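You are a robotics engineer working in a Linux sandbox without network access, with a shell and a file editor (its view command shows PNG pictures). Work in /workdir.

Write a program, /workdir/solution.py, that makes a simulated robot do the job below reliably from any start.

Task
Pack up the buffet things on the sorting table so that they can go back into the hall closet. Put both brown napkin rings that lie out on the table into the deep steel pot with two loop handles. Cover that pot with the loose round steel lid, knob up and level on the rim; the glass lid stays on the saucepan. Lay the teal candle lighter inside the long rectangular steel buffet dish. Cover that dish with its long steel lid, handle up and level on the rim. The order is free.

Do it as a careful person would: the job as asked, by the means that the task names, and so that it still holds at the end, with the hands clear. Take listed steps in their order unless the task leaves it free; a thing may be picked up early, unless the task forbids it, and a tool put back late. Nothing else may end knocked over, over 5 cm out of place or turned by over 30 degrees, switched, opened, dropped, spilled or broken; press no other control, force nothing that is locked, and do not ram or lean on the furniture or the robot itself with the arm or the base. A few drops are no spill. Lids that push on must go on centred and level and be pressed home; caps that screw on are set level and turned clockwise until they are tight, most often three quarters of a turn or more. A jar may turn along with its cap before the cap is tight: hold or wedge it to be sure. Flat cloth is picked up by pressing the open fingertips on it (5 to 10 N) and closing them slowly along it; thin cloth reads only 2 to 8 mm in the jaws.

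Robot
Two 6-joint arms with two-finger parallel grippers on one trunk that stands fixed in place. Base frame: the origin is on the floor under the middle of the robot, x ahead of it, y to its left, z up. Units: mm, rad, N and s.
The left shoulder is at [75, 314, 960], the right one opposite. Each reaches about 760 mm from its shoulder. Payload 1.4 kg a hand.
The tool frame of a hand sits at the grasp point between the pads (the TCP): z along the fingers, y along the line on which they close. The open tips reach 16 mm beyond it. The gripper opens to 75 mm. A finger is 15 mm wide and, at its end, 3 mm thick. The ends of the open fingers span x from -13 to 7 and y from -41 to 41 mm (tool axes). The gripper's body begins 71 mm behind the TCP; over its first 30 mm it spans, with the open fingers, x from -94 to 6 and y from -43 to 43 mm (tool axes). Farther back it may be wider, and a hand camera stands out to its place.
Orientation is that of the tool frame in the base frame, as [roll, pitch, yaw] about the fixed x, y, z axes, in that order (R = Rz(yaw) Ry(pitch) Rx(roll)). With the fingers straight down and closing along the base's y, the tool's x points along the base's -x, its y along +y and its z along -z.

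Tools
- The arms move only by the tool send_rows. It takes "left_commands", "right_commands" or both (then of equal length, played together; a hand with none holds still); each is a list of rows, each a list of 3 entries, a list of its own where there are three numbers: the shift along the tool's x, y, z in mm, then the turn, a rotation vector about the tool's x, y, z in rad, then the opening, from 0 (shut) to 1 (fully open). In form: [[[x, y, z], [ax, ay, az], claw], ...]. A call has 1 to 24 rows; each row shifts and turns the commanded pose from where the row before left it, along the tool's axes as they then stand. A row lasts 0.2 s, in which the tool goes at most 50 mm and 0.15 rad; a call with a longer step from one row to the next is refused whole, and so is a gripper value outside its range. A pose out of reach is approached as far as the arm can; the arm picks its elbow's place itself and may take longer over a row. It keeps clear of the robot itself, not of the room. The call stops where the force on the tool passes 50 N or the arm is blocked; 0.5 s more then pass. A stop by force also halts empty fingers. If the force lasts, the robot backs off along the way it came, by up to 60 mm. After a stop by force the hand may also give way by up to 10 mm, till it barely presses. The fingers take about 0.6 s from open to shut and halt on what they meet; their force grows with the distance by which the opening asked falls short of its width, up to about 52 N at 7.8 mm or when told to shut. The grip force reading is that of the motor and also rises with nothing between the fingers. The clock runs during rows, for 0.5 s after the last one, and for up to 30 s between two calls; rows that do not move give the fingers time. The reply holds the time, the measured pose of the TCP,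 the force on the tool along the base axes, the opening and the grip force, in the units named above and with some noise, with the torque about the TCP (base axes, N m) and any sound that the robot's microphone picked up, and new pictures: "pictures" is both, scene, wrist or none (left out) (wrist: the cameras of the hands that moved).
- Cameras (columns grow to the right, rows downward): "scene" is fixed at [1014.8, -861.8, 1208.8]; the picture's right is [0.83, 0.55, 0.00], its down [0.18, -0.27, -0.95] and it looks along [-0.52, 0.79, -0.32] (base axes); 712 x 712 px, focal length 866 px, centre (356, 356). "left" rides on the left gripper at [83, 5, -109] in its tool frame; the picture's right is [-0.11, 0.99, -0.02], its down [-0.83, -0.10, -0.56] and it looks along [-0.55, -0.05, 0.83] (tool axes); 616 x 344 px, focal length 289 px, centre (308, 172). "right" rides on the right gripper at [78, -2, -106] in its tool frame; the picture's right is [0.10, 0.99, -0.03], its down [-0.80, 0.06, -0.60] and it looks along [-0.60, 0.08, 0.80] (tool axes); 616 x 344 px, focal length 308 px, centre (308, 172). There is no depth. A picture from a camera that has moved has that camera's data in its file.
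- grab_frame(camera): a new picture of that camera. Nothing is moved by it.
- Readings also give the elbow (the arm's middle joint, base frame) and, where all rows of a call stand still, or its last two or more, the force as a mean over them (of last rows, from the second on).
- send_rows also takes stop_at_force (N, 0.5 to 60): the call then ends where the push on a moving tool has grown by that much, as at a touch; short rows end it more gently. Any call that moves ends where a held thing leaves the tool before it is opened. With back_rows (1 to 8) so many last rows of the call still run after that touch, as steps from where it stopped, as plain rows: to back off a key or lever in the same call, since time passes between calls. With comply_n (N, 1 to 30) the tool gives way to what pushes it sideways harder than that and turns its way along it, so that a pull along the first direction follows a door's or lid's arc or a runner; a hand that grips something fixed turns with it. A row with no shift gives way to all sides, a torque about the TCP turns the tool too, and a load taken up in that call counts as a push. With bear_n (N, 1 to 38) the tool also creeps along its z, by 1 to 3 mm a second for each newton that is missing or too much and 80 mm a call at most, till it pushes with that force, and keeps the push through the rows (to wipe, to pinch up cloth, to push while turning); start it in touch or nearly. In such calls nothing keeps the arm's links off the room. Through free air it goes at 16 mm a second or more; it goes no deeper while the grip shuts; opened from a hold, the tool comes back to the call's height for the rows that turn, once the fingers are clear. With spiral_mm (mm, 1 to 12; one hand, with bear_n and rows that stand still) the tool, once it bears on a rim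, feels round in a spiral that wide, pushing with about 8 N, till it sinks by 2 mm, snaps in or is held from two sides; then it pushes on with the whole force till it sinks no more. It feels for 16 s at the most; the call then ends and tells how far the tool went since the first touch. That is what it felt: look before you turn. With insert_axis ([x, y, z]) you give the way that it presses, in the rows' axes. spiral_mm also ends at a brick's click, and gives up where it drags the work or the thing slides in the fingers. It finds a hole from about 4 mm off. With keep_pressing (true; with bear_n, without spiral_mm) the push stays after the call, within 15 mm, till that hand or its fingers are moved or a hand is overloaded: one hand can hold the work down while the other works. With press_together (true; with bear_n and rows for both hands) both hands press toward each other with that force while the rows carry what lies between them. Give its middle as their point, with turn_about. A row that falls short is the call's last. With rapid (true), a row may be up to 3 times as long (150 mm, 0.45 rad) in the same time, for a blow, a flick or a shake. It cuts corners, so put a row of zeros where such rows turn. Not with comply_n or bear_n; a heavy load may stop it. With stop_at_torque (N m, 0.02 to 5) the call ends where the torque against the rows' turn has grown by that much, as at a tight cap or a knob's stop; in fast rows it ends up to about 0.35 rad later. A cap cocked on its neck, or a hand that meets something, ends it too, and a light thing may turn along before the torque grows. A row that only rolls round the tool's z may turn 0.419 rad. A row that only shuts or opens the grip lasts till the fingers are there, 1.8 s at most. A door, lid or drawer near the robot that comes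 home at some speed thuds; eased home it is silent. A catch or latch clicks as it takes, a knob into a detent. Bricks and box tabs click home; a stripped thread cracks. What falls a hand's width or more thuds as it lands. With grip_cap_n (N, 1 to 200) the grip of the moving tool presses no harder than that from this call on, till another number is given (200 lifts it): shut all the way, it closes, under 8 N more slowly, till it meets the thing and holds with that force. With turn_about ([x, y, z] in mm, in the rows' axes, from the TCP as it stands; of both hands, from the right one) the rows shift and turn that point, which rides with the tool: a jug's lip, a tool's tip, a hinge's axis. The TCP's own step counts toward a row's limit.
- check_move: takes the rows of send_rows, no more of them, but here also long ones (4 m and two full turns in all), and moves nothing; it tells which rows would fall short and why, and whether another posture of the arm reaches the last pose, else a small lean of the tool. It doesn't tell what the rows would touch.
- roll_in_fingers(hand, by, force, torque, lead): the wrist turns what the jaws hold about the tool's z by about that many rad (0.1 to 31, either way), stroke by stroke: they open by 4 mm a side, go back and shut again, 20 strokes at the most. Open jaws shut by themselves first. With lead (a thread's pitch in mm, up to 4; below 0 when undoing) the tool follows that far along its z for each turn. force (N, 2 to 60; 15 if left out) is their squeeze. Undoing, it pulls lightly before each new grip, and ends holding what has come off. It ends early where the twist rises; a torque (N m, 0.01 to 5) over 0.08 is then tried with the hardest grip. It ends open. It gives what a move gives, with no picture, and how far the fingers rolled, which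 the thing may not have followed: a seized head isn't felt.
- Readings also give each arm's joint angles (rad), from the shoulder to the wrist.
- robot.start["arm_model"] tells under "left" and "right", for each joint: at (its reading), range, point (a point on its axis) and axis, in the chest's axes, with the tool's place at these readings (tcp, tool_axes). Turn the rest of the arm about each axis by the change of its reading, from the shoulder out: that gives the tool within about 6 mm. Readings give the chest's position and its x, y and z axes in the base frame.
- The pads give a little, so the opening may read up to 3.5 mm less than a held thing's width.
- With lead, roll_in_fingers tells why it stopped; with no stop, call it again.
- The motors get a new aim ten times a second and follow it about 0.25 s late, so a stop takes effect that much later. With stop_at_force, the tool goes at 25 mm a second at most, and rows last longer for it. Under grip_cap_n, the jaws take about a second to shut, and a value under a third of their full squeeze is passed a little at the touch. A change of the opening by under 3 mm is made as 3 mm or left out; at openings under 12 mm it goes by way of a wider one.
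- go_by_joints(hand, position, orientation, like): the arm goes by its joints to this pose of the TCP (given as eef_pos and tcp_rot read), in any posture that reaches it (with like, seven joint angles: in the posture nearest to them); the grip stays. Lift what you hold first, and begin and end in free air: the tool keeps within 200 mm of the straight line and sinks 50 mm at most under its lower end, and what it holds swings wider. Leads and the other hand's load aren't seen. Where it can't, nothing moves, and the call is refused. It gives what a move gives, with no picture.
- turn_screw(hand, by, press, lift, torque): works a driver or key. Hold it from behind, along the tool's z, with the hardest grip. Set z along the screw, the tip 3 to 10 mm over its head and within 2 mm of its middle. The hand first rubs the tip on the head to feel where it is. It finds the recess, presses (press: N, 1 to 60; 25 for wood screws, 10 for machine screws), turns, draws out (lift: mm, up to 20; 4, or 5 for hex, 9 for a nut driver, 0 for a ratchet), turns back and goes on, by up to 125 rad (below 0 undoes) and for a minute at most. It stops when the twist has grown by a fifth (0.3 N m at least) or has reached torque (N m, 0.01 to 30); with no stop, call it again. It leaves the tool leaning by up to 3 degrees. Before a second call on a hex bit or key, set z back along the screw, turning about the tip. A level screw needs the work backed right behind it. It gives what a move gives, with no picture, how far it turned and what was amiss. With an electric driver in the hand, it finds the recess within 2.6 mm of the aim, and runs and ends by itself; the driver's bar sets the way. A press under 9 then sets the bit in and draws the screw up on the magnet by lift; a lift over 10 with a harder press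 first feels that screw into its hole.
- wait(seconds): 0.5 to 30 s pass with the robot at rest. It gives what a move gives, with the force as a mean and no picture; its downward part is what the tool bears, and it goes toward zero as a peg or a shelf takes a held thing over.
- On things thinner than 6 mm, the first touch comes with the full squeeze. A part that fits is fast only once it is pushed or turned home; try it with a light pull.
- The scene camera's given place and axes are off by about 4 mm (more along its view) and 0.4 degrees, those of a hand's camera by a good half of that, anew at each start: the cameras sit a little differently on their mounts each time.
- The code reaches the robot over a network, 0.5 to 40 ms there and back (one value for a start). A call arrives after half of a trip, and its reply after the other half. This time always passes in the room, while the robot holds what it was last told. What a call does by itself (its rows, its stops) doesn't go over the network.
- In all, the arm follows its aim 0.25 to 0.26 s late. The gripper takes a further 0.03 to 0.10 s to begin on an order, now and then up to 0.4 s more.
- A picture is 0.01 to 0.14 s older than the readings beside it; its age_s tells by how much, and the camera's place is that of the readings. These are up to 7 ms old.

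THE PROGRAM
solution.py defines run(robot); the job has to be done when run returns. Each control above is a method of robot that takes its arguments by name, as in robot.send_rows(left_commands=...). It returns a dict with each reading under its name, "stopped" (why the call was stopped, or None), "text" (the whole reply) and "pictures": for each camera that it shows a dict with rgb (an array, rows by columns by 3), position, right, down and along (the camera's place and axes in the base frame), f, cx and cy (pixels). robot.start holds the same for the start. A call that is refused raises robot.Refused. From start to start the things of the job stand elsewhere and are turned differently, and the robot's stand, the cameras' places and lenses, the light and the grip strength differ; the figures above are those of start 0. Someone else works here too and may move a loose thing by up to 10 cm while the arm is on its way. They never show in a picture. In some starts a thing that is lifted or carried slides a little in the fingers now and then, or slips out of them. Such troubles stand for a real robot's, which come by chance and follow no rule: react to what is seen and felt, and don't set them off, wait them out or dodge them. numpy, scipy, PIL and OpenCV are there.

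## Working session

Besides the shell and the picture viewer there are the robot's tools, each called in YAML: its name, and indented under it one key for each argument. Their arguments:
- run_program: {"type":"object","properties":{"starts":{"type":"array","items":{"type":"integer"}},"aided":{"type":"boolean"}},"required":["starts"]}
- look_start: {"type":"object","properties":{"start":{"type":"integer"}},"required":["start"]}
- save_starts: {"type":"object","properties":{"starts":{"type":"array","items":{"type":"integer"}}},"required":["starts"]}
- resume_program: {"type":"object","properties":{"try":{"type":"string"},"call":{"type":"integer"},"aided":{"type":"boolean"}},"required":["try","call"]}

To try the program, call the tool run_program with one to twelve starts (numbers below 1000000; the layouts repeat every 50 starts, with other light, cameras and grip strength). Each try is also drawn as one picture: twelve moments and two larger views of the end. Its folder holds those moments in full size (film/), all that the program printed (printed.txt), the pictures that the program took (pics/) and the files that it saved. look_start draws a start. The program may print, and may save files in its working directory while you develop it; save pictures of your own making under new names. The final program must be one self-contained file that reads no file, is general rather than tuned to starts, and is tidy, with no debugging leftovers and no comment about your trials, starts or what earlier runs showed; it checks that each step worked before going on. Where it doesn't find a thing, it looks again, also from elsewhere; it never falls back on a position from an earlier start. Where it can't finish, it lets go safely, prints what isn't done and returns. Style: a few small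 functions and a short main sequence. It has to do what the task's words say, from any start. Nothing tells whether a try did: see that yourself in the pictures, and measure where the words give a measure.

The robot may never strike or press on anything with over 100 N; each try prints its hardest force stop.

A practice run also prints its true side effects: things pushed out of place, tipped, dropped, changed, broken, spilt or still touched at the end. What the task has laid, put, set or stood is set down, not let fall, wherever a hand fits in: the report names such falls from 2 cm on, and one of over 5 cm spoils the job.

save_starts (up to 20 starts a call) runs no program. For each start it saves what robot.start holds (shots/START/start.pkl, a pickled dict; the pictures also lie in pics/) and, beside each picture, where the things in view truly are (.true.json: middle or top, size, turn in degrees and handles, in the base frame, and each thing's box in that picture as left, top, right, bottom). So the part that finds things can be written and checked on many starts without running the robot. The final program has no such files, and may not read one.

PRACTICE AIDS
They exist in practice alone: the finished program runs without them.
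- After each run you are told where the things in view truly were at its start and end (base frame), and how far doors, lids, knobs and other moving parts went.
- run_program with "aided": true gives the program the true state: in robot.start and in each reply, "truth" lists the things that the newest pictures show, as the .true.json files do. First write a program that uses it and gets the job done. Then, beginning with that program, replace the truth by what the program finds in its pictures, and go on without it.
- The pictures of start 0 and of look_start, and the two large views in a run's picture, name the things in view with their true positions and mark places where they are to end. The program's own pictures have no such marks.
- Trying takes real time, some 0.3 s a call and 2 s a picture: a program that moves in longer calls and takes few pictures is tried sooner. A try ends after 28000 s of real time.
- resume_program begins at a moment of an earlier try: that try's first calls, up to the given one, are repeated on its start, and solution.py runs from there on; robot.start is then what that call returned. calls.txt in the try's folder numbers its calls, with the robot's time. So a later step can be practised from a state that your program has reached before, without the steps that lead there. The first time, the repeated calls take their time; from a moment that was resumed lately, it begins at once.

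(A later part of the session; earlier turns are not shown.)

View /workdir/dev/m1.png

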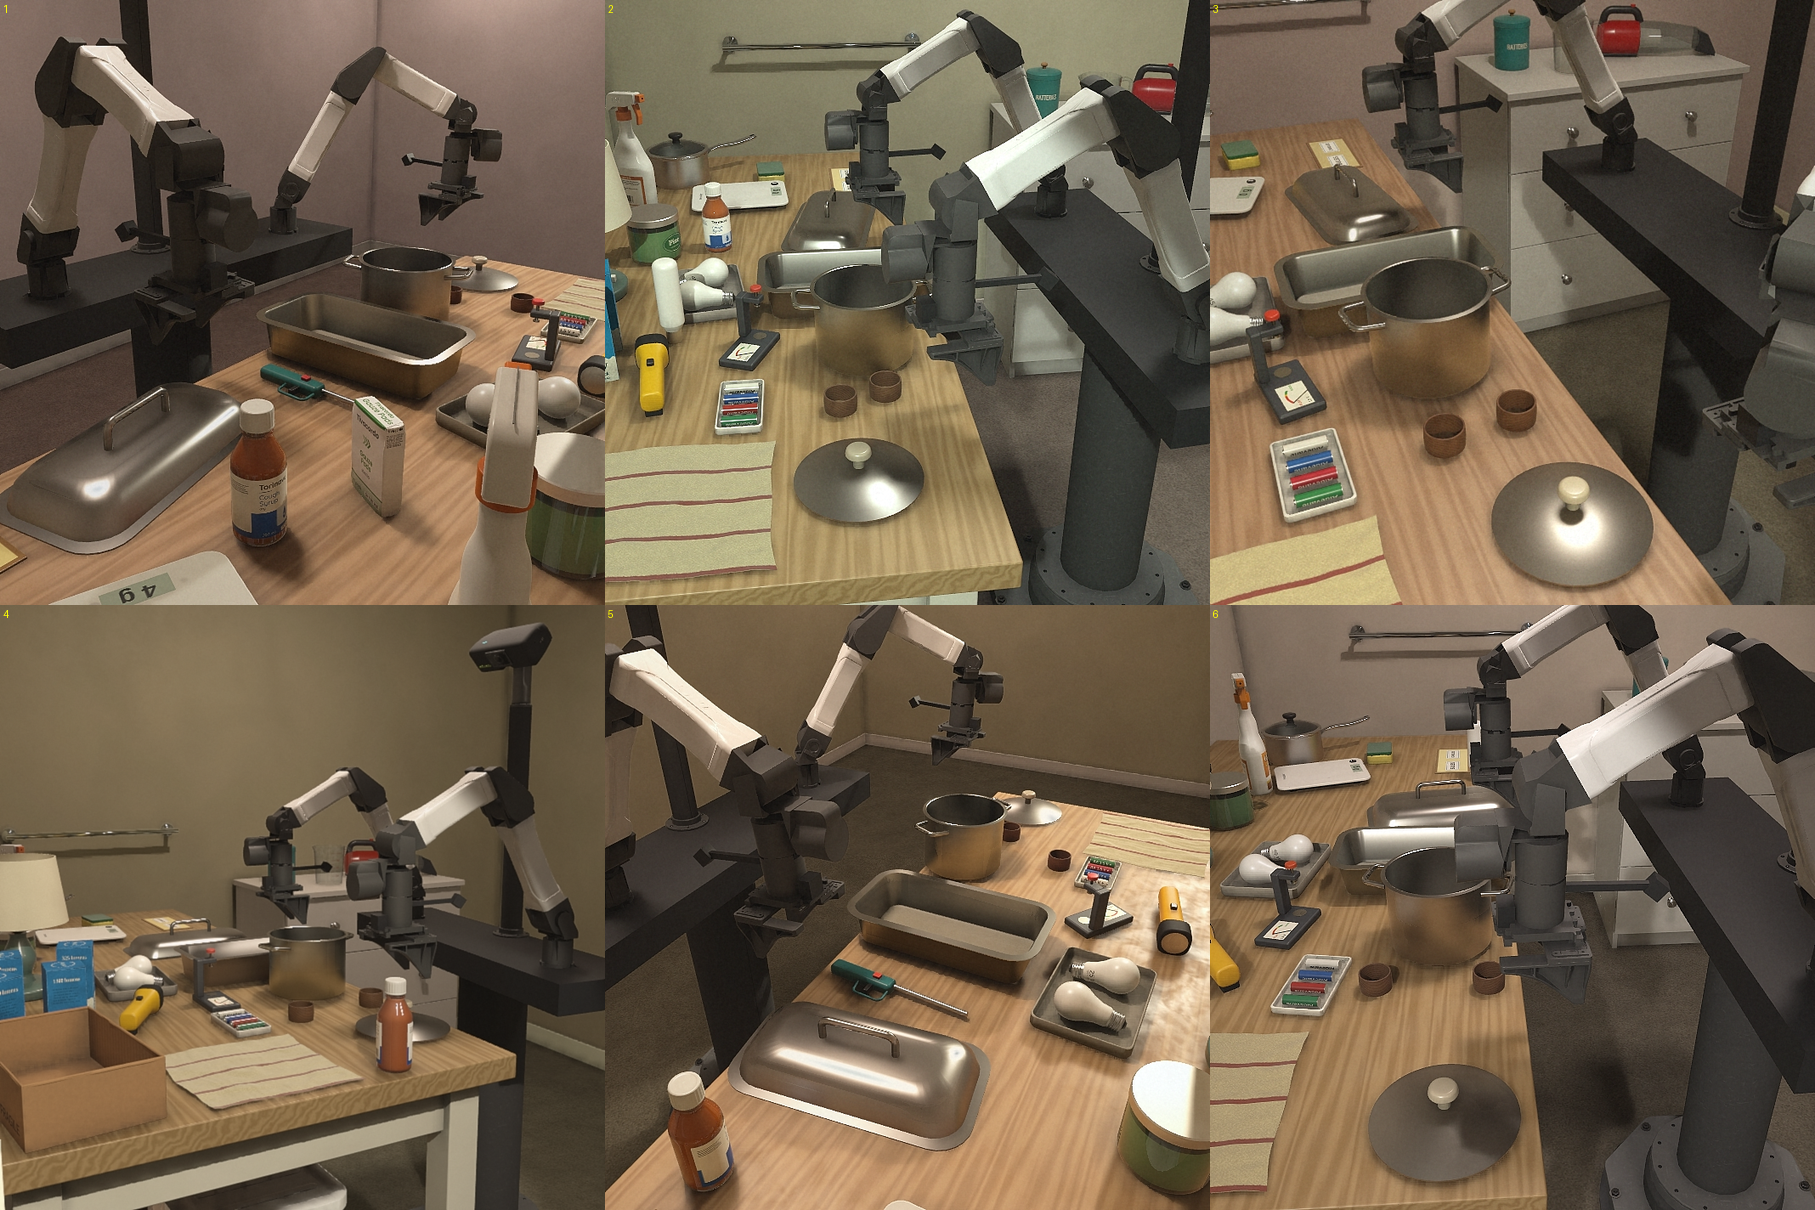

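View /workdir/dev/m2.png

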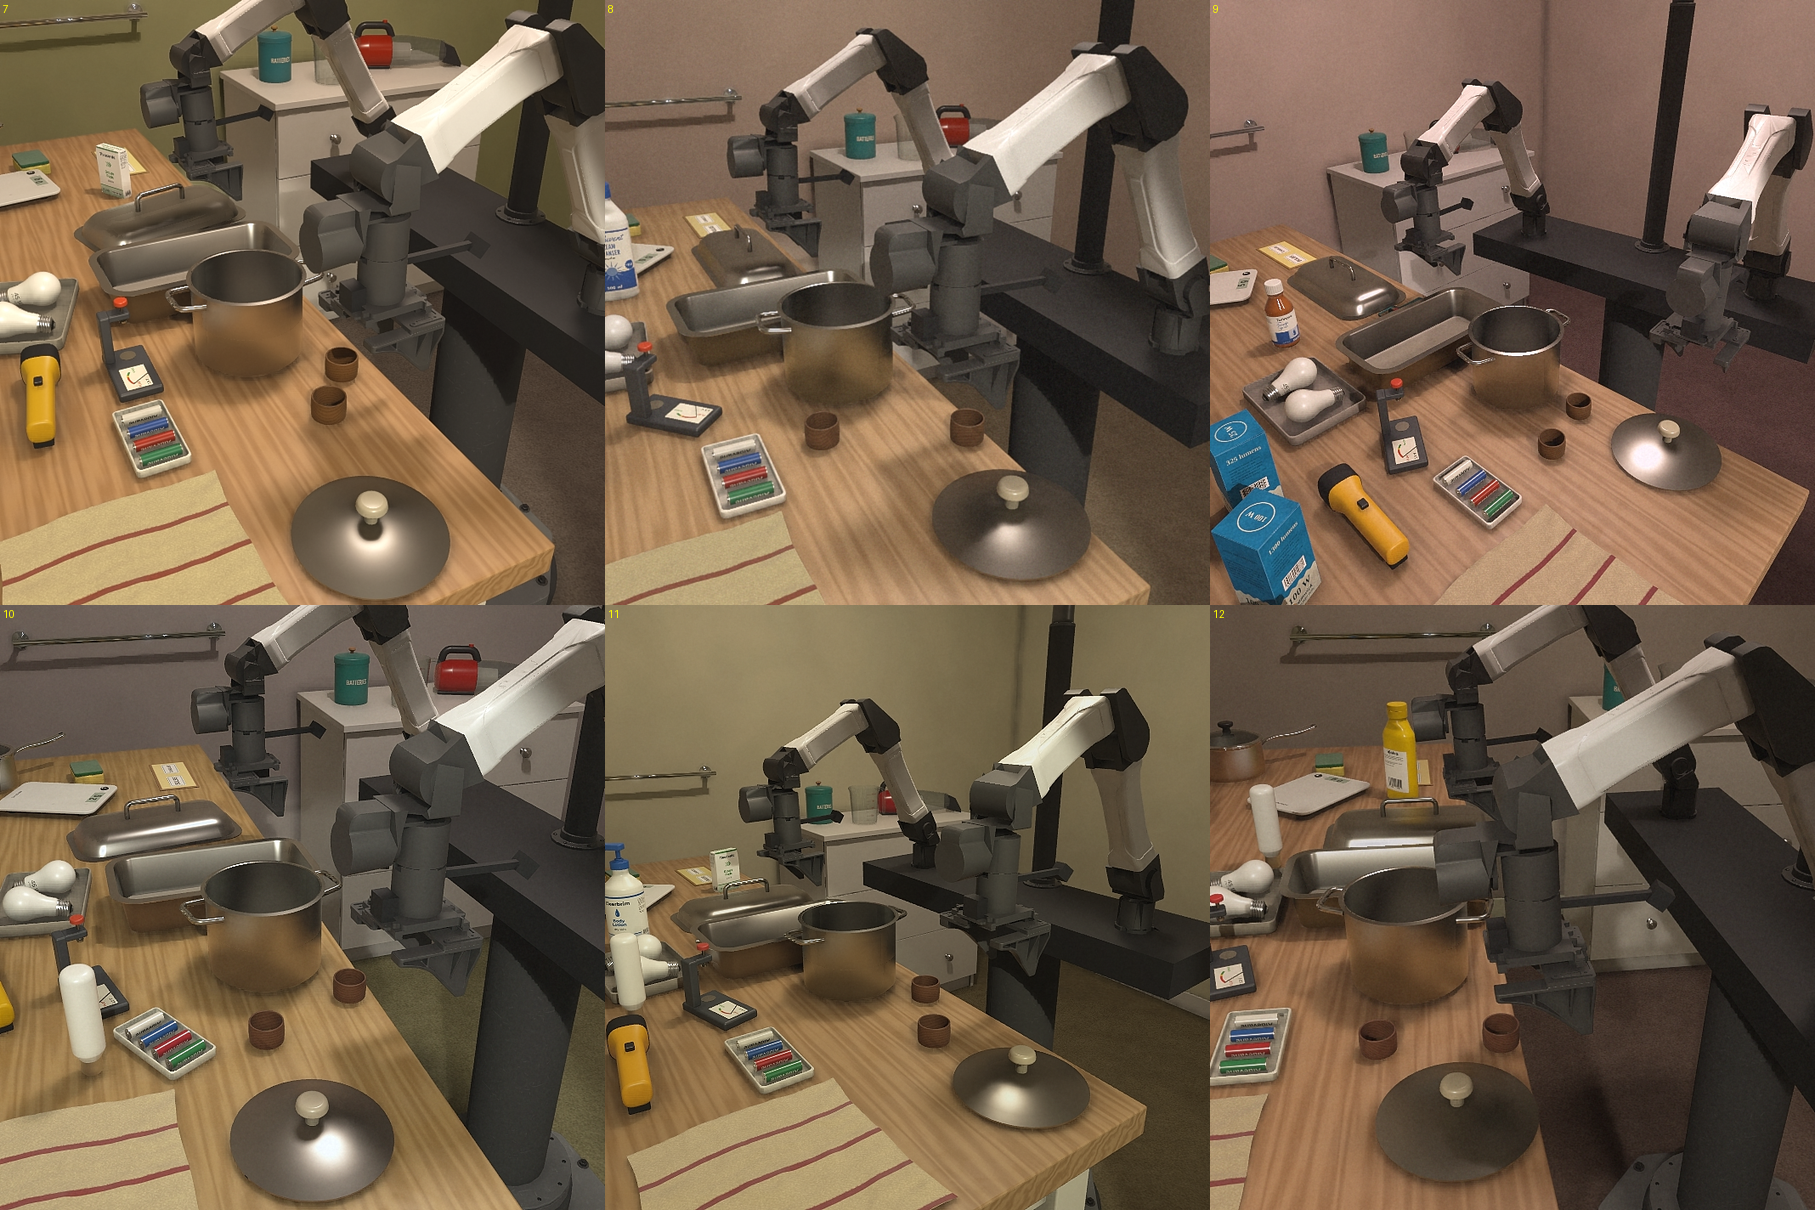

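View /workdir/dev/m3.png

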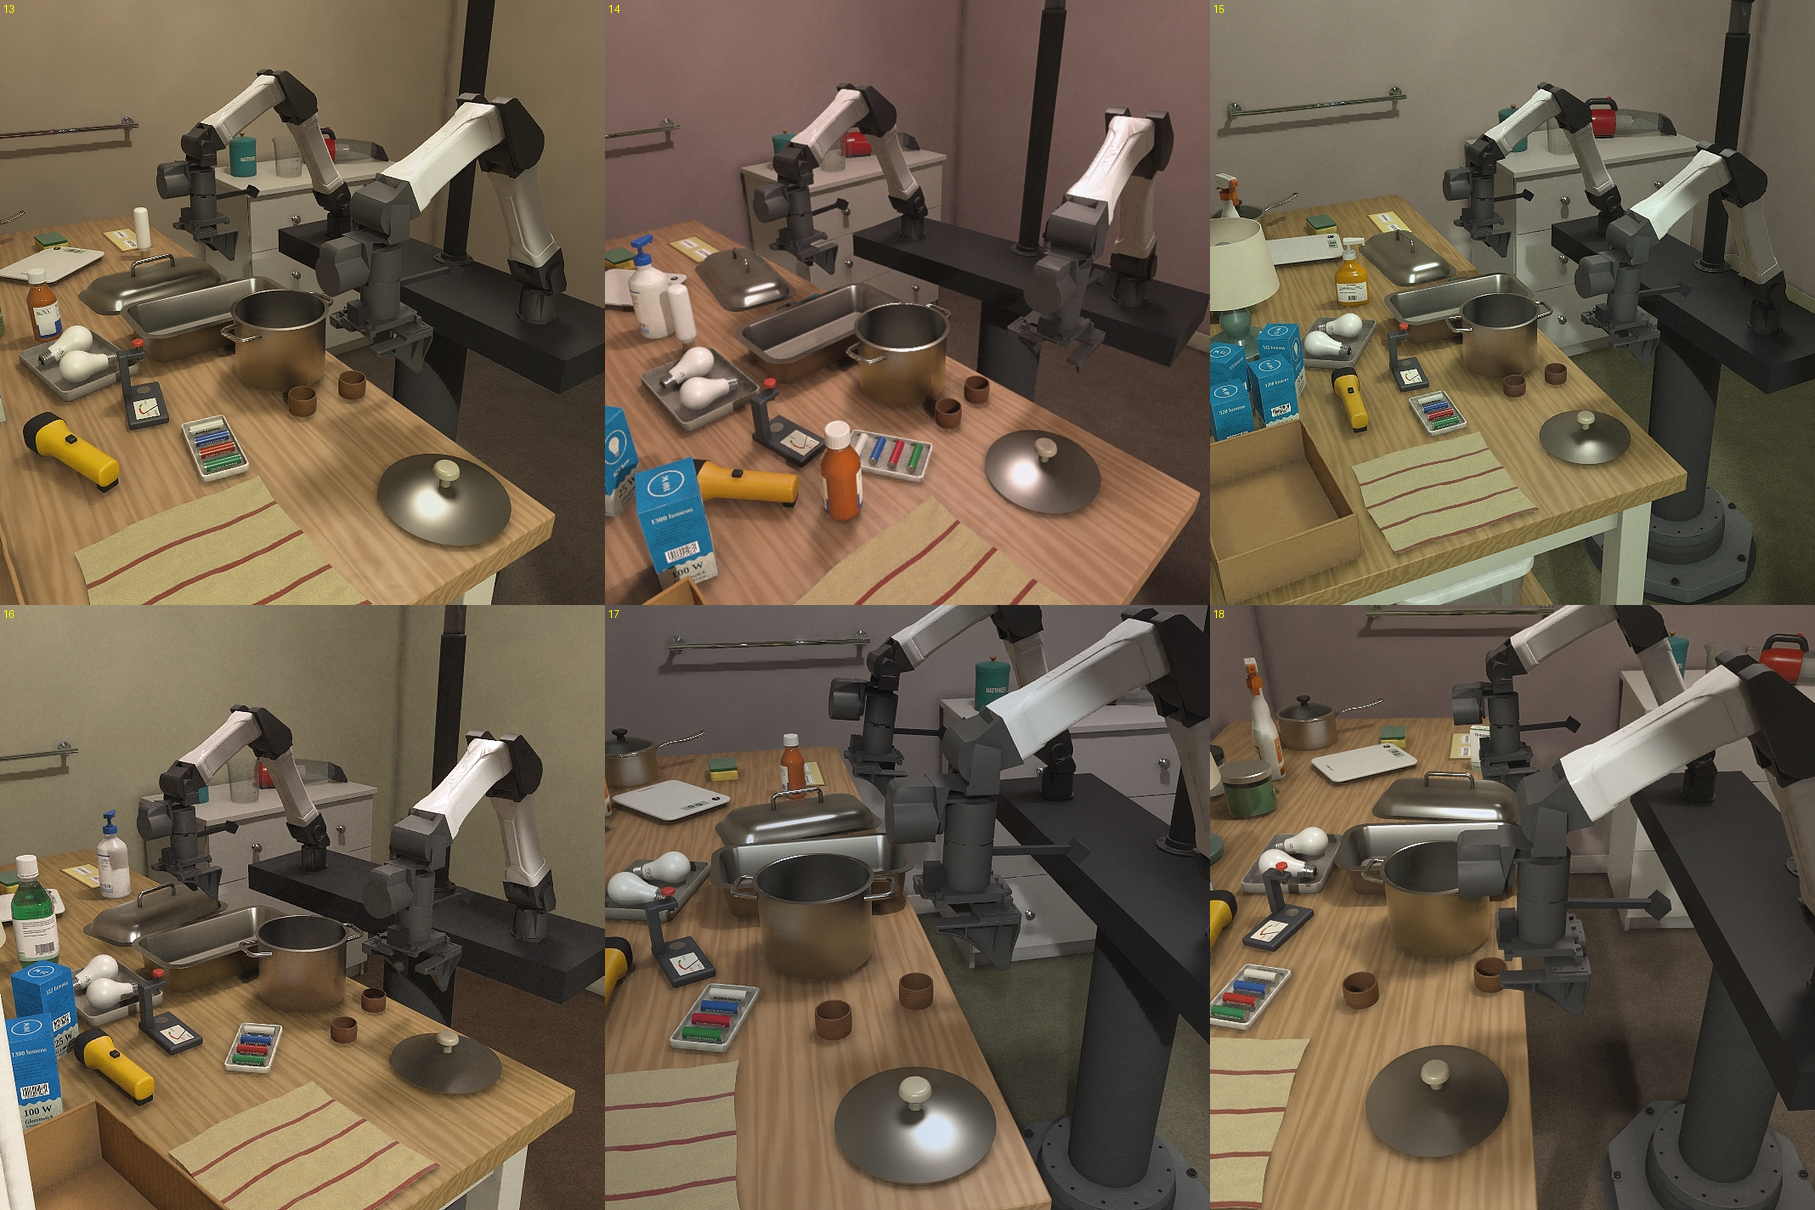

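```bash
cd /workdir; cat > dev/tab.py <<'E'
import json,glob,pickle,os,collections
T=collections.defaultdict(list)
for s in sorted(map(int,os.listdir('shots'))):
    f=f'shots/{s}/pics/000_scene.true.json'
    d=pickle.load(open(f'shots/{s}/start.pkl','rb'))
    p=d['pictures']['scene']
    print(s,d['left_eef_pos'],d['right_eef_pos'],p['position'],p['f'],d['pictures']['left']['f'],d['pictures']['right']['f'],d['pictures']['left']['rgb'].shape)
    if not os.path.exists(f): continue
    for t in json.load(open(f))['things']:
        if 'size' in t and 'centre' in t: T[t['name']].append((s,t))
for n,L in T.items():
    print(n)
    for s,t in L: print('  ',s,*[[int(v) for v in t[k]] for k in('centre','size')],int(t['yaw']),t['tilt'],[int(v) for v in t['foot_top_z']],int(t['handles'][0][2]) if 'handles' in t else '')
E
python3 dev/tab.py
```

```text
0 [300.8, 565.7, 884.4] [394.7, -300.8, 884.1] [1014.8 -861.8 1208.8] 865.5 288.9 308.0 (344, 616, 3)
1 [306.7, 561.7, 889.2] [398.4, -300.7, 884.8] [1109.9 -869.5 1233.9] 809.1 311.2 332.2 (344, 616, 3)
2 [397.2, 301.3, 885.6] [396.4, -297.2, 884.4] [ 719.  1257.9 1492.6] 978.1 286.8 302.5 (344, 616, 3)
3 [300.0, 561.9, 887.4] [397.5, -300.0, 884.4] [ 755.5  946.9 1403. ] 894.0 335.5 277.4 (344, 616, 3)
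4 [397.8, 302.7, 885.9] [397.8, -302.8, 884.6] [1200.  1658.9 1264.7] 978.1 283.5 296.6 (344, 616, 3)
5 [305.8, 565.1, 892.8] [398.3, -299.4, 888.4] [ 885.4 -872.6 1401.5] 711.9 282.0 289.4 (344, 616, 3)
6 [397.4, 299.5, 884.9] [397.1, -300.3, 883.8] [ 536.9  965.3 1369.4] 809.1 331.7 306.0 (344, 616, 3)
7 [397.9, 299.5, 885.7] [400.1, -299.3, 886.2] [ 859.3  933.3 1401.6] 868.3 345.0 280.7 (344, 616, 3)
8 [396.4, 301.6, 886.2] [397.7, -299.8, 885.4] [ 819.1  892.7 1313.2] 796.1 337.2 321.6 (344, 616, 3)
9 [397.0, 303.0, 885.8] [397.3, -303.1, 884.4] [1194.1  522.  1407.8] 638.1 280.3 321.5 (344, 616, 3)
10 [396.0, 300.9, 885.2] [397.4, -301.1, 884.8] [ 816.   928.  1359.2] 885.5 327.8 320.2 (344, 616, 3)
11 [397.6, 301.0, 885.9] [397.8, -301.4, 884.8] [1036.4  846.8 1230.3] 698.7 318.1 275.7 (344, 616, 3)
12 [398.7, 299.9, 884.2] [398.2, -303.4, 884.2] [ 576.6  927.6 1352.5] 862.0 337.8 312.0 (344, 616, 3)
13 [399.2, 300.2, 886.7] [397.4, -299.8, 885.4] [ 996.2  893.2 1344.6] 712.8 321.0 286.0 (344, 616, 3)
14 [396.2, 301.2, 885.8] [397.3, -301.0, 884.1] [1169.4  603.9 1405. ] 640.9 335.2 277.9 (344, 616, 3)
15 [393.5, 302.8, 891.3] [393.8, -303.4, 884.6] [1241.9 1443.  1696.7] 978.1 294.9 345.6 (344, 616, 3)
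16 [396.7, 299.6, 885.2] [397.9, -301.8, 884.2] [1318.3  959.7 1434.4] 875.1 312.0 276.6 (344, 616, 3)
17 [395.8, 299.4, 894.9] [400.1, -300.1, 888.6] [ 675.9 1050.6 1353.9] 870.3 331.5 290.7 (344, 616, 3)
18 [396.9, 298.3, 884.7] [398.2, -303.6, 884.5] [ 516.6  940.7 1423.5] 794.5 286.2 321.7 (344, 616, 3)
19 [398.5, 303.1, 884.6] [397.9, -298.5, 884.1] [1021.3 1323.3 1209.3] 978.1 339.7 292.0 (344, 616, 3)
napkin ring
   0 [576, 296, 810] [47, 47, 26] 83 180 [797, 823] 
   0 [659, 303, 810] [47, 47, 26] 1 0 [797, 823] 
   1 [510, 285, 804] [43, 43, 27] -88 0 [790, 817] 
   1 [637, 329, 804] [43, 43, 27] -174 0 [790, 817] 
   2 [521, 232, 818] [49, 49, 27] 51 180 [804, 831] 
   2 [592, 255, 818] [49, 49, 27] 91 0 [804, 831] 
   3 [495, 283, 816] [50, 50, 28] 56 0 [802, 830] 
   3 [589, 295, 816] [50, 50, 28] 117 0 [802, 830] 
   4 [479, 270, 824] [48, 48, 29] -108 0 [809, 838] 
   4 [640, 305, 824] [48, 48, 29] 24 0 [809, 838] 
   5 [568, 336, 814] [46, 46, 29] -74 0 [800, 829] 
   5 [699, 249, 814] [46, 46, 29] 36 0 [800, 829] 
   7 [439, 209, 810] [47, 47, 29] -26 0 [796, 825] 
   7 [497, 280, 810] [47, 47, 29] -31 0 [796, 825] 
   9 [558, 160, 810] [44, 44, 26] -26 0 [797, 824] 
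   9 [660, 176, 810] [44, 44, 26] -89 0 [797, 824] 
   11 [463, 180, 807] [47, 47, 29] -77 0 [793, 822] 
   11 [541, 290, 807] [47, 47, 29] 170 0 [793, 822] 
   13 [446, 237, 813] [46, 46, 30] -93 0 [798, 828] 
   13 [541, 230, 813] [46, 46, 30] -124 0 [798, 828] 
   14 [495, 202, 821] [45, 45, 30] -105 180 [806, 836] 
   14 [578, 202, 821] [45, 45, 30] 77 0 [806, 836] 
   16 [428, 218, 818] [44, 44, 26] -105 0 [805, 831] 
   16 [538, 250, 818] [44, 44, 26] 79 0 [805, 831] 
   17 [490, 271, 820] [45, 45, 30] 79 0 [805, 834] 
   17 [602, 309, 820] [45, 45, 30] 56 0 [805, 834] 
   18 [496, 183, 815] [49, 49, 29] -19 0 [800, 829] 
   18 [677, 204, 815] [49, 49, 29] -13 0 [800, 829] 
   19 [506, 248, 812] [47, 47, 27] -107 0 [799, 826] 
   19 [668, 260, 812] [47, 47, 27] -3 0 [799, 826] 
pot lid
   0 [552, 515, 823] [166, 166, 52] 128 0 [797, 849] 842
   1 [489, 442, 816] [166, 166, 52] 54 0 [790, 842] 835
   2 [592, 421, 830] [166, 166, 52] 94 0 [804, 856] 849
   3 [501, 456, 828] [166, 166, 52] 44 0 [802, 854] 847
   4 [497, 427, 835] [166, 166, 52] -16 0 [809, 861] 854
   5 [564, 491, 826] [166, 166, 52] 91 0 [800, 852] 845
   7 [553, 478, 822] [166, 166, 52] -147 0 [796, 848] 841
   9 [554, 316, 823] [166, 166, 52] -14 0 [797, 849] 842
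   11 [531, 441, 819] [166, 166, 52] -17 0 [793, 845] 838
   13 [506, 498, 824] [166, 166, 52] 88 0 [798, 850] 843
   14 [581, 374, 832] [166, 166, 52] 157 0 [806, 858] 851
   16 [486, 413, 831] [166, 166, 52] -80 0 [805, 857] 850
   17 [542, 487, 831] [166, 166, 52] -50 0 [805, 857] 850
   18 [566, 392, 826] [166, 166, 52] -55 0 [800, 852] 845
   19 [543, 443, 825] [166, 166, 52] -48 0 [799, 851] 844
cooking pot
   0 [555, 147, 858] [229, 152, 122] 6 0 [797, 919] 
   1 [509, 116, 851] [229, 152, 122] -163 0 [790, 912] 
   2 [531, 108, 865] [229, 152, 122] -2 0 [804, 926] 
   3 [561, 140, 863] [229, 152, 122] 10 0 [802, 924] 
   4 [555, 134, 870] [229, 152, 122] 19 0 [809, 931] 
   5 [515, 176, 861] [229, 152, 122] 64 0 [800, 922] 
   7 [531, 96, 857] [229, 152, 122] 1 0 [796, 918] 
   9 [563, 30, 858] [229, 152, 122] -12 0 [797, 919] 
   11 [529, 59, 854] [229, 152, 122] 4 0 [793, 915] 
   13 [505, 111, 859] [229, 152, 122] 11 0 [798, 920] 
   14 [547, 75, 867] [229, 152, 122] -2 0 [806, 928] 
   16 [484, 96, 866] [229, 152, 122] -19 0 [805, 927] 
   17 [599, 124, 866] [229, 152, 122] -15 0 [805, 927] 
   18 [571, 53, 861] [229, 152, 122] -13 0 [800, 922] 
   19 [592, 133, 860] [229, 152, 122] -4 0 [799, 921] 
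candle lighter
   0 [600, -219, 807] [230, 52, 20] -172 0 [797, 817] 
   1 [580, -213, 800] [230, 52, 20] -1 0 [790, 810] 
   2 [532, -227, 814] [230, 52, 20] 162 0 [804, 824] 
   3 [573, -201, 812] [230, 52, 20] 0 0 [802, 822] 
   4 [608, -219, 819] [230, 52, 20] -14 0 [809, 829] 
   5 [570, -264, 810] [230, 52, 20] -5 0 [800, 820] 
   7 [483, -236, 806] [230, 52, 20] 2 0 [796, 816] 
   9 [570, -338, 807] [230, 52, 20] 1 0 [797, 817] 
   11 [560, -270, 803] [230, 52, 20] -8 0 [793, 813] 
   13 [517, -235, 808] [230, 52, 20] 1 0 [798, 818] 
   14 [539, -286, 816] [230, 52, 20] 3 0 [806, 826] 
   16 [464, -247, 815] [230, 52, 20] -170 0 [805, 825] 
   17 [562, -238, 815] [230, 52, 20] -7 0 [805, 825] 
   18 [619, -285, 810] [230, 52, 20] 7 0 [800, 820] 
   19 [615, -200, 809] [230, 52, 20] 7 0 [799, 819] 
buffet dish lid
   0 [596, -387, 835] [321, 172, 77] -166 0 [797, 873] 867
   1 [508, -456, 829] [321, 172, 77] -77 0 [790, 867] 860
   2 [509, -457, 842] [321, 172, 77] 74 0 [804, 881] 874
   3 [572, -420, 841] [321, 172, 77] 100 0 [802, 879] 872
   4 [668, -362, 847] [321, 172, 77] 5 0 [809, 886] 879
   5 [592, -401, 838] [321, 172, 77] -174 0 [800, 877] 870
   7 [513, -389, 834] [321, 172, 77] 15 0 [796, 872] 866
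   9 [516, -542, 836] [321, 172, 77] 84 0 [797, 874] 867
   11 [503, -411, 831] [321, 172, 77] -2 0 [793, 869] 863
   13 [541, -375, 836] [321, 172, 77] 5 0 [798, 875] 868
   14 [474, -514, 845] [321, 172, 77] -107 0 [806, 883] 876
   16 [460, -399, 844] [321, 172, 77] 8 0 [805, 882] 875
   17 [579, -400, 843] [321, 172, 77] 12 0 [805, 881] 875
   18 [561, -435, 838] [321, 172, 77] -11 0 [800, 877] 870
   19 [646, -347, 837] [321, 172, 77] 8 0 [799, 876] 869
buffet dish
   0 [604, -58, 829] [325, 176, 65] 4 0 [797, 862] 862
   1 [545, -64, 823] [325, 176, 65] 2 0 [790, 855] 855
   2 [524, -90, 836] [325, 176, 65] -5 0 [804, 869] 869
   3 [572, -47, 835] [325, 176, 65] 2 0 [802, 867] 867
   4 [614, -49, 841] [325, 176, 65] 6 0 [809, 874] 874
   5 [593, -92, 832] [325, 176, 65] -1 0 [800, 865] 865
   7 [539, -105, 828] [325, 176, 65] 0 0 [796, 861] 861
   9 [588, -177, 830] [325, 176, 65] -5 0 [797, 862] 862
   11 [552, -128, 825] [325, 176, 65] -3 0 [793, 858] 858
   13 [537, -87, 831] [325, 176, 65] -2 0 [798, 863] 863
   14 [551, -125, 839] [325, 176, 65] -6 0 [806, 871] 871
   16 [508, -106, 838] [325, 176, 65] -4 0 [805, 870] 870
   17 [582, -72, 837] [325, 176, 65] -1 0 [805, 870] 870
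   18 [586, -129, 832] [325, 176, 65] -1 0 [800, 865] 865
   19 [596, -59, 832] [325, 176, 65] 0 0 [799, 864] 864
medicine bottle
   0 [645, -566, 865] [54, 54, 136] -89 0 [797, 933] 
   1 [707, -462, 858] [54, 54, 136] 93 0 [790, 926] 
   2 [754, -377, 872] [54, 54, 136] -151 0 [804, 940] 
   4 [604, 590, 877] [54, 54, 136] -28 0 [809, 945] 
   5 [514, -601, 868] [54, 54, 136] 165 0 [800, 936] 
   9 [741, -434, 865] [54, 54, 136] -179 0 [797, 933] 
   17 [571, -582, 873] [54, 54, 136] 14 0 [805, 941] 
   19 [643, -562, 867] [54, 54, 136] -40 0 [799, 935] 
lid
   0 [645, -566, 926] [33, 33, 20] -89 0 [916, 936] 
   1 [707, -462, 920] [33, 33, 20] 93 0 [910, 930] 
   2 [754, -377, 933] [33, 33, 20] -151 0 [923, 943] 
   4 [604, 590, 938] [33, 33, 20] -28 0 [928, 948] 
   5 [514, -601, 929] [33, 33, 20] 165 0 [919, 939] 
   9 [741, -434, 927] [33, 33, 20] -179 0 [917, 937] 
   17 [571, -582, 934] [33, 33, 20] 14 0 [924, 944] 
   19 [643, -562, 929] [33, 33, 20] -40 0 [919, 939] 
box of gauze pads
   1 [764, -343, 843] [72, 26, 105] -27 0 [790, 895] 
   7 [557, -578, 848] [72, 26, 105] -61 0 [796, 901] 
   11 [467, -619, 845] [72, 26, 105] -166 0 [793, 898] 
   18 [476, -631, 852] [72, 26, 105] -19 0 [800, 905] 
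forty-five watt bulb
   1 [808, -128, 816] [54, 54, 103] 171 78 [779, 854] 
   9 [828, -276, 823] [54, 54, 103] 177 78 [786, 861] 
   18 [838, -220, 826] [54, 54, 103] 177 78 [789, 863] 
battery
   2 [737, 271, 815] [14, 14, 50] -95 90 [807, 823] 
   2 [734, 243, 815] [14, 14, 50] -95 90 [807, 823] 
   2 [732, 216, 815] [14, 14, 50] -95 90 [807, 823] 
   2 [730, 189, 815] [14, 14, 50] -95 90 [807, 823] 
   4 [752, 346, 820] [14, 14, 50] -84 90 [812, 828] 
   4 [755, 319, 820] [14, 14, 50] -84 90 [812, 828] 
   4 [758, 292, 820] [14, 14, 50] -84 90 [812, 828] 
   4 [761, 262, 820] [14, 14, 50] -84 90 [812, 828] 
   7 [717, 273, 807] [14, 14, 50] -90 90 [799, 815] 
   7 [717, 246, 807] [14, 14, 50] -90 90 [799, 815] 
   7 [717, 219, 807] [14, 14, 50] -90 90 [799, 815] 
   7 [717, 191, 807] [14, 14, 50] -90 90 [799, 815] 
   9 [800, 182, 808] [14, 14, 50] -95 90 [800, 816] 
   9 [798, 155, 808] [14, 14, 50] -95 90 [800, 816] 
   9 [796, 128, 808] [14, 14, 50] -95 90 [800, 816] 
   11 [753, 243, 803] [14, 14, 50] -93 90 [795, 812] 
   11 [752, 213, 803] [14, 14, 50] -93 90 [795, 812] 
   11 [750, 183, 803] [14, 14, 50] -93 90 [795, 812] 
   11 [748, 153, 803] [14, 14, 50] -93 90 [795, 812] 
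   13 [701, 230, 809] [14, 14, 50] -102 90 [801, 817] 
   13 [707, 258, 809] [14, 14, 50] -102 90 [801, 817] 
   13 [695, 202, 809] [14, 14, 50] -102 90 [801, 817] 
   13 [712, 287, 809] [14, 14, 50] -102 90 [801, 817] 
   14 [690, 221, 817] [14, 14, 50] -65 90 [809, 825] 
   14 [702, 195, 817] [14, 14, 50] -65 90 [809, 825] 
   14 [714, 168, 817] [14, 14, 50] -65 90 [809, 825] 
   14 [727, 142, 817] [14, 14, 50] -65 90 [809, 825] 
   16 [637, 155, 816] [14, 14, 50] -142 90 [808, 824] 
   16 [659, 173, 816] [14, 14, 50] -142 90 [808, 824] 
   16 [682, 190, 816] [14, 14, 50] -142 90 [808, 824] 
   16 [704, 208, 816] [14, 14, 50] -142 90 [808, 824] 
   17 [726, 220, 816] [14, 14, 50] -111 90 [807, 824] 
   17 [736, 246, 816] [14, 14, 50] -111 90 [807, 824] 
   17 [747, 272, 816] [14, 14, 50] -111 90 [807, 824] 
   17 [757, 297, 816] [14, 14, 50] -111 90 [807, 824] 
   19 [752, 306, 810] [14, 14, 50] -89 90 [802, 818] 
   19 [752, 335, 810] [14, 14, 50] -89 90 [802, 818] 
   19 [753, 277, 810] [14, 14, 50] -89 90 [802, 818] 
   19 [754, 248, 810] [14, 14, 50] -89 90 [802, 818] 
small tray
   2 [733, 228, 810] [122, 65, 13] -95 0 [804, 817] 
   4 [756, 304, 815] [123, 66, 13] -84 0 [809, 822] 
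   7 [717, 231, 802] [121, 66, 13] -90 0 [796, 808] 
   9 [797, 140, 803] [119, 67, 12] -95 0 [797, 809] 
   11 [751, 196, 798] [135, 73, 12] -93 0 [793, 804] 
   13 [703, 243, 804] [129, 67, 12] -102 0 [798, 811] 
   14 [709, 180, 812] [131, 75, 11] -65 0 [806, 818] 
   16 [670, 181, 811] [127, 69, 12] -142 0 [805, 817] 
   17 [741, 257, 811] [124, 71, 12] -111 0 [805, 817] 
   19 [753, 290, 806] [130, 72, 13] -89 0 [799, 812] 
sticky label
   3 [551, -670, 805] [70, 35, 0] -88 0 [805, 806] 
battery tester
   4 [757, 158, 853] [110, 60, 88] -85 0 [809, 897] 
   7 [702, 90, 840] [110, 60, 88] -91 0 [796, 884] 
body lotion pump bottle
   11 [776, -351, 881] [72, 72, 177] 142 0 [793, 970] 
   14 [739, -437, 895] [72, 72, 177] 26 0 [806, 983] 
   16 [448, -601, 894] [72, 72, 177] 40 0 [805, 982] 
tube bulb
   13 [484, -581, 865] [36, 36, 134] 99 0 [798, 932] 
   14 [737, -322, 877] [38, 38, 141] -143 0 [806, 948] 
```

```bash
cd /workdir; cat > dev/kin.py <<'E'
import numpy as np
from scipy.spatial.transform import Rotation as Rot
from scipy.optimize import least_squares

def fk(model, chest, q):
    R, p = np.array(model['tool_axes']), np.array(model['tcp'], float)
    R = Rot.from_matrix(R).as_matrix()
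    for i in reversed(range(7)):
        a = np.array(model['axis'][i]); c = np.array(model['point'][i])
        T = Rot.from_rotvec(a * (q[i] - model['at'][i])).as_matrix()
        p = T @ (p - c) + c; R = T @ R
    return p + chest, R
E
python3 - <<'E'
import pickle,sys,numpy as np
sys.path.insert(0,'/workdir/dev')
from kin import *
np.set_printoptions(precision=3,suppress=True)
for s in (0,2,3):
  d=pickle.load(open(f'/workdir/shots/{s}/start.pkl','rb'))
  for h in ('left','right'):
    m=d['arm_model'][h]
    print(np.array(m['tool_axes'])[:,2], Rot.from_euler('xyz',d[h+'_tcp_rot']).as_matrix()[:,2], d['chest position'])
    # geometry at reference
    q=np.array([0,0,0,np.pi/2,np.pi/2,np.pi/2,0])
    P=[np.array(p,float) for p in m['point']]; A=[np.array(a) for a in m['axis']]
    for i in reversed(range(7)):
        T=Rot.from_rotvec(np.array(m['axis'][i])*(q[i]-m['at'][i])).as_matrix(); c=np.array(m['point'][i])
        for j in range(i+1,7): P[j]=T@(P[j]-c)+c; A[j]=T@A[j]
    if s==0:
      for p,a in zip(P,A): print(p,a)
    print(fk(m,np.zeros(3),q))
    pic=d['pictures'][h]; R=Rot.from_euler('xyz',d[h+'_tcp_rot']).as_matrix()
    print('cam',R.T@(pic['position']-d[h+'_eef_pos']),R.T@pic['along'])
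for s in range(20):
  d=pickle.load(open(f'/workdir/shots/{s}/start.pkl','rb'))
  for h in ('left','right'):
    pic=d['pictures'][h]; R=Rot.from_euler('xyz',d[h+'_tcp_rot']).as_matrix()
    print(s,(R.T@(pic['position']-d[h+'_eef_pos'])).round(0),(R.T@pic['along']).round(2),end=' ')
  print()
E
```

```text
[ 0.003  0.011 -1.   ] [-0.002  0.011 -1.   ] [0.1, -0.1, 959.9]
[ 60.  300.  -40.9] [ 0.  0. -1.]
[ 80.026 299.991   0.   ] [0. 1. 0.]
[ 80.026 299.991   0.   ] [0. 0. 0.]
[ 79.974 300.006 263.982] [0. 1. 0.]
[325.004 299.932 323.99 ] [0. 1. 0.]
[364.468 299.977 249.99 ] [ 1. -0.  0.]
[325.073 299.978 214.687] [-0. -0.  1.]
(array([281.035, 299.919,  83.66 ]), array([[-1.   ,  0.   ,  0.005],
       [ 0.   ,  1.   ,  0.   ],
       [-0.005,  0.   , -1.   ]]))
cam [  82.712    4.885 -108.889] [-0.554 -0.048  0.831]
[ 0.01   0.007 -1.   ] [-0.01   0.007 -1.   ] [0.1, -0.1, 959.9]
[  60.  -300.   -40.9] [0. 0. 1.]
[  80.    -299.995    0.   ] [0. 1. 0.]
[  80.    -299.995    0.   ] [0. 0. 0.]
[  79.987 -299.964  263.993] [ 0.  1. -0.]
[ 325.022 -299.997  324.01 ] [0. 1. 0.]
[ 364.534 -299.993  249.985] [-1.  0.  0.]
[ 324.969 -299.967  214.703] [-0. -0. -1.]
(array([ 281.019, -300.042,   83.674]), array([[-1.   , -0.   ,  0.019],
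       [-0.   ,  1.   , -0.   ],
       [-0.019, -0.   , -1.   ]]))
cam [  78.548   -3.081 -104.242] [-0.596  0.083  0.799]
[-0.003 -0.007 -1.   ] [ 0.003 -0.007 -1.   ] [-0.2, 0.0, 960.1]
(array([280.947, 300.   ,  83.656]), array([[-1.   , -0.   , -0.007],
       [-0.   ,  1.   , -0.   ],
       [ 0.007, -0.   , -1.   ]]))
cam [  79.549    8.285 -109.496] [-0.569 -0.069  0.819]
[ 0.001  0.007 -1.   ] [-0.002  0.007 -1.   ] [-0.2, 0.0, 960.1]
(array([ 280.98 , -299.983,   83.788]), array([[-1.   ,  0.   ,  0.003],
       [ 0.   ,  1.   , -0.   ],
       [-0.003, -0.   , -1.   ]]))
cam [  82.924  -11.168 -109.51 ] [-0.636  0.044  0.77 ]
[-0.007  0.01  -1.   ] [ 0.007  0.011 -1.   ] [-0.1, -0.1, 960.1]
(array([280.942, 300.052,  83.715]), array([[-1.   ,  0.   , -0.014],
       [ 0.   ,  1.   ,  0.   ],
       [ 0.014,  0.   , -1.   ]]))
cam [  76.839    3.621 -107.808] [-0.538 -0.059  0.841]
[-0.003  0.006 -1.   ] [ 0.004  0.008 -1.   ] [-0.1, -0.1, 960.1]
(array([ 281.045, -299.984,   83.689]), array([[-1.   ,  0.   , -0.005],
       [ 0.   ,  1.   , -0.   ],
       [ 0.005, -0.   , -1.   ]]))
cam [  84.421  -11.588 -106.33 ] [-0.567  0.085  0.82 ]
0 [  83.    5. -109.] [-0.55 -0.05  0.83] 0 [  79.   -3. -104.] [-0.6   0.08  0.8 ] 
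1 [  79.    3. -110.] [-0.64  0.    0.77] 1 [  86.  -13. -108.] [-0.57  0.03  0.82] 
2 [  80.    8. -109.] [-0.57 -0.07  0.82] 2 [  83.  -11. -110.] [-0.64  0.04  0.77] 
3 [  77.    4. -108.] [-0.54 -0.06  0.84] 3 [  84.  -12. -106.] [-0.57  0.09  0.82] 
4 [  82.    5. -108.] [-0.66 -0.09  0.75] 4 [  82.   -3. -110.] [-0.63  0.05  0.77] 
5 [  81.    2. -108.] [-0.54 -0.11  0.83] 5 [  81.   -4. -107.] [-0.61  0.07  0.79] 
6 [  84.   14. -107.] [-0.59 -0.05  0.81] 6 [  82.  -13. -106.] [-0.6   0.01  0.8 ] 
7 [  76.   10. -107.] [-0.56 -0.03  0.83] 7 [  78.   -5. -105.] [-0.56  0.12  0.82] 
8 [  82.    3. -107.] [-0.61 -0.12  0.79] 8 [  81.   -9. -106.] [-0.55  0.04  0.83] 
9 [  83.    4. -108.] [-0.55 -0.01  0.84] 9 [  88.   -3. -108.] [-0.68  0.03  0.73] 
10 [  83.   14. -107.] [-0.66 -0.1   0.75] 10 [  78.  -13. -107.] [-0.6   0.05  0.8 ] 
11 [  79.    3. -106.] [-0.58 -0.02  0.81] 11 [  79.  -10. -105.] [-0.54  0.07  0.84] 
12 [  81.   11. -110.] [-0.65 -0.07  0.75] 12 [  84.   -6. -110.] [-0.56  0.1   0.82] 
13 [  79.   11. -108.] [-0.64 -0.13  0.75] 13 [  84.  -12. -109.] [-0.57 -0.01  0.82] 
14 [  82.    9. -106.] [-0.59 -0.06  0.81] 14 [  84.   -9. -110.] [-0.63  0.    0.78] 
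15 [  85.    7. -108.] [-0.66 -0.05  0.75] 15 [  81.   -5. -109.] [-0.55 -0.    0.84] 
16 [  83.    9. -111.] [-0.63 -0.1   0.77] 16 [  80.   -7. -104.] [-0.55  0.05  0.84] 
17 [  85.    7. -108.] [-0.57 -0.03  0.82] 17 [  83.  -14. -109.] [-0.59 -0.01  0.81] 
18 [  80.   13. -110.] [-0.65 -0.08  0.76] 18 [  80.  -12. -105.] [-0.58  0.    0.82] 
19 [  82.    8. -108.] [-0.54 -0.11  0.83] 19 [  86.   -7. -108.] [-0.55  0.02  0.84] 
```

```bash
cd /workdir; python3 - <<'E'
import pickle,numpy as np
from PIL import Image
def crop(s,b,sc):
    im=Image.fromarray(pickle.load(open(f'shots/{s}/start.pkl','rb'))['pictures']['scene']['rgb']).crop(b)
    a=np.asarray(im.resize((im.width*sc,im.height*sc),Image.LANCZOS))/255.
    return (a**0.6*255).astype('uint8')
a=crop(12,(250,200,570,520),2);b=crop(17,(300,140,620,460),2);c=crop(0,(20,120,340,440),2)
Image.fromarray(np.hstack([a,b,c])).save('dev/m1.png')
E
```

```text
(no output)
```

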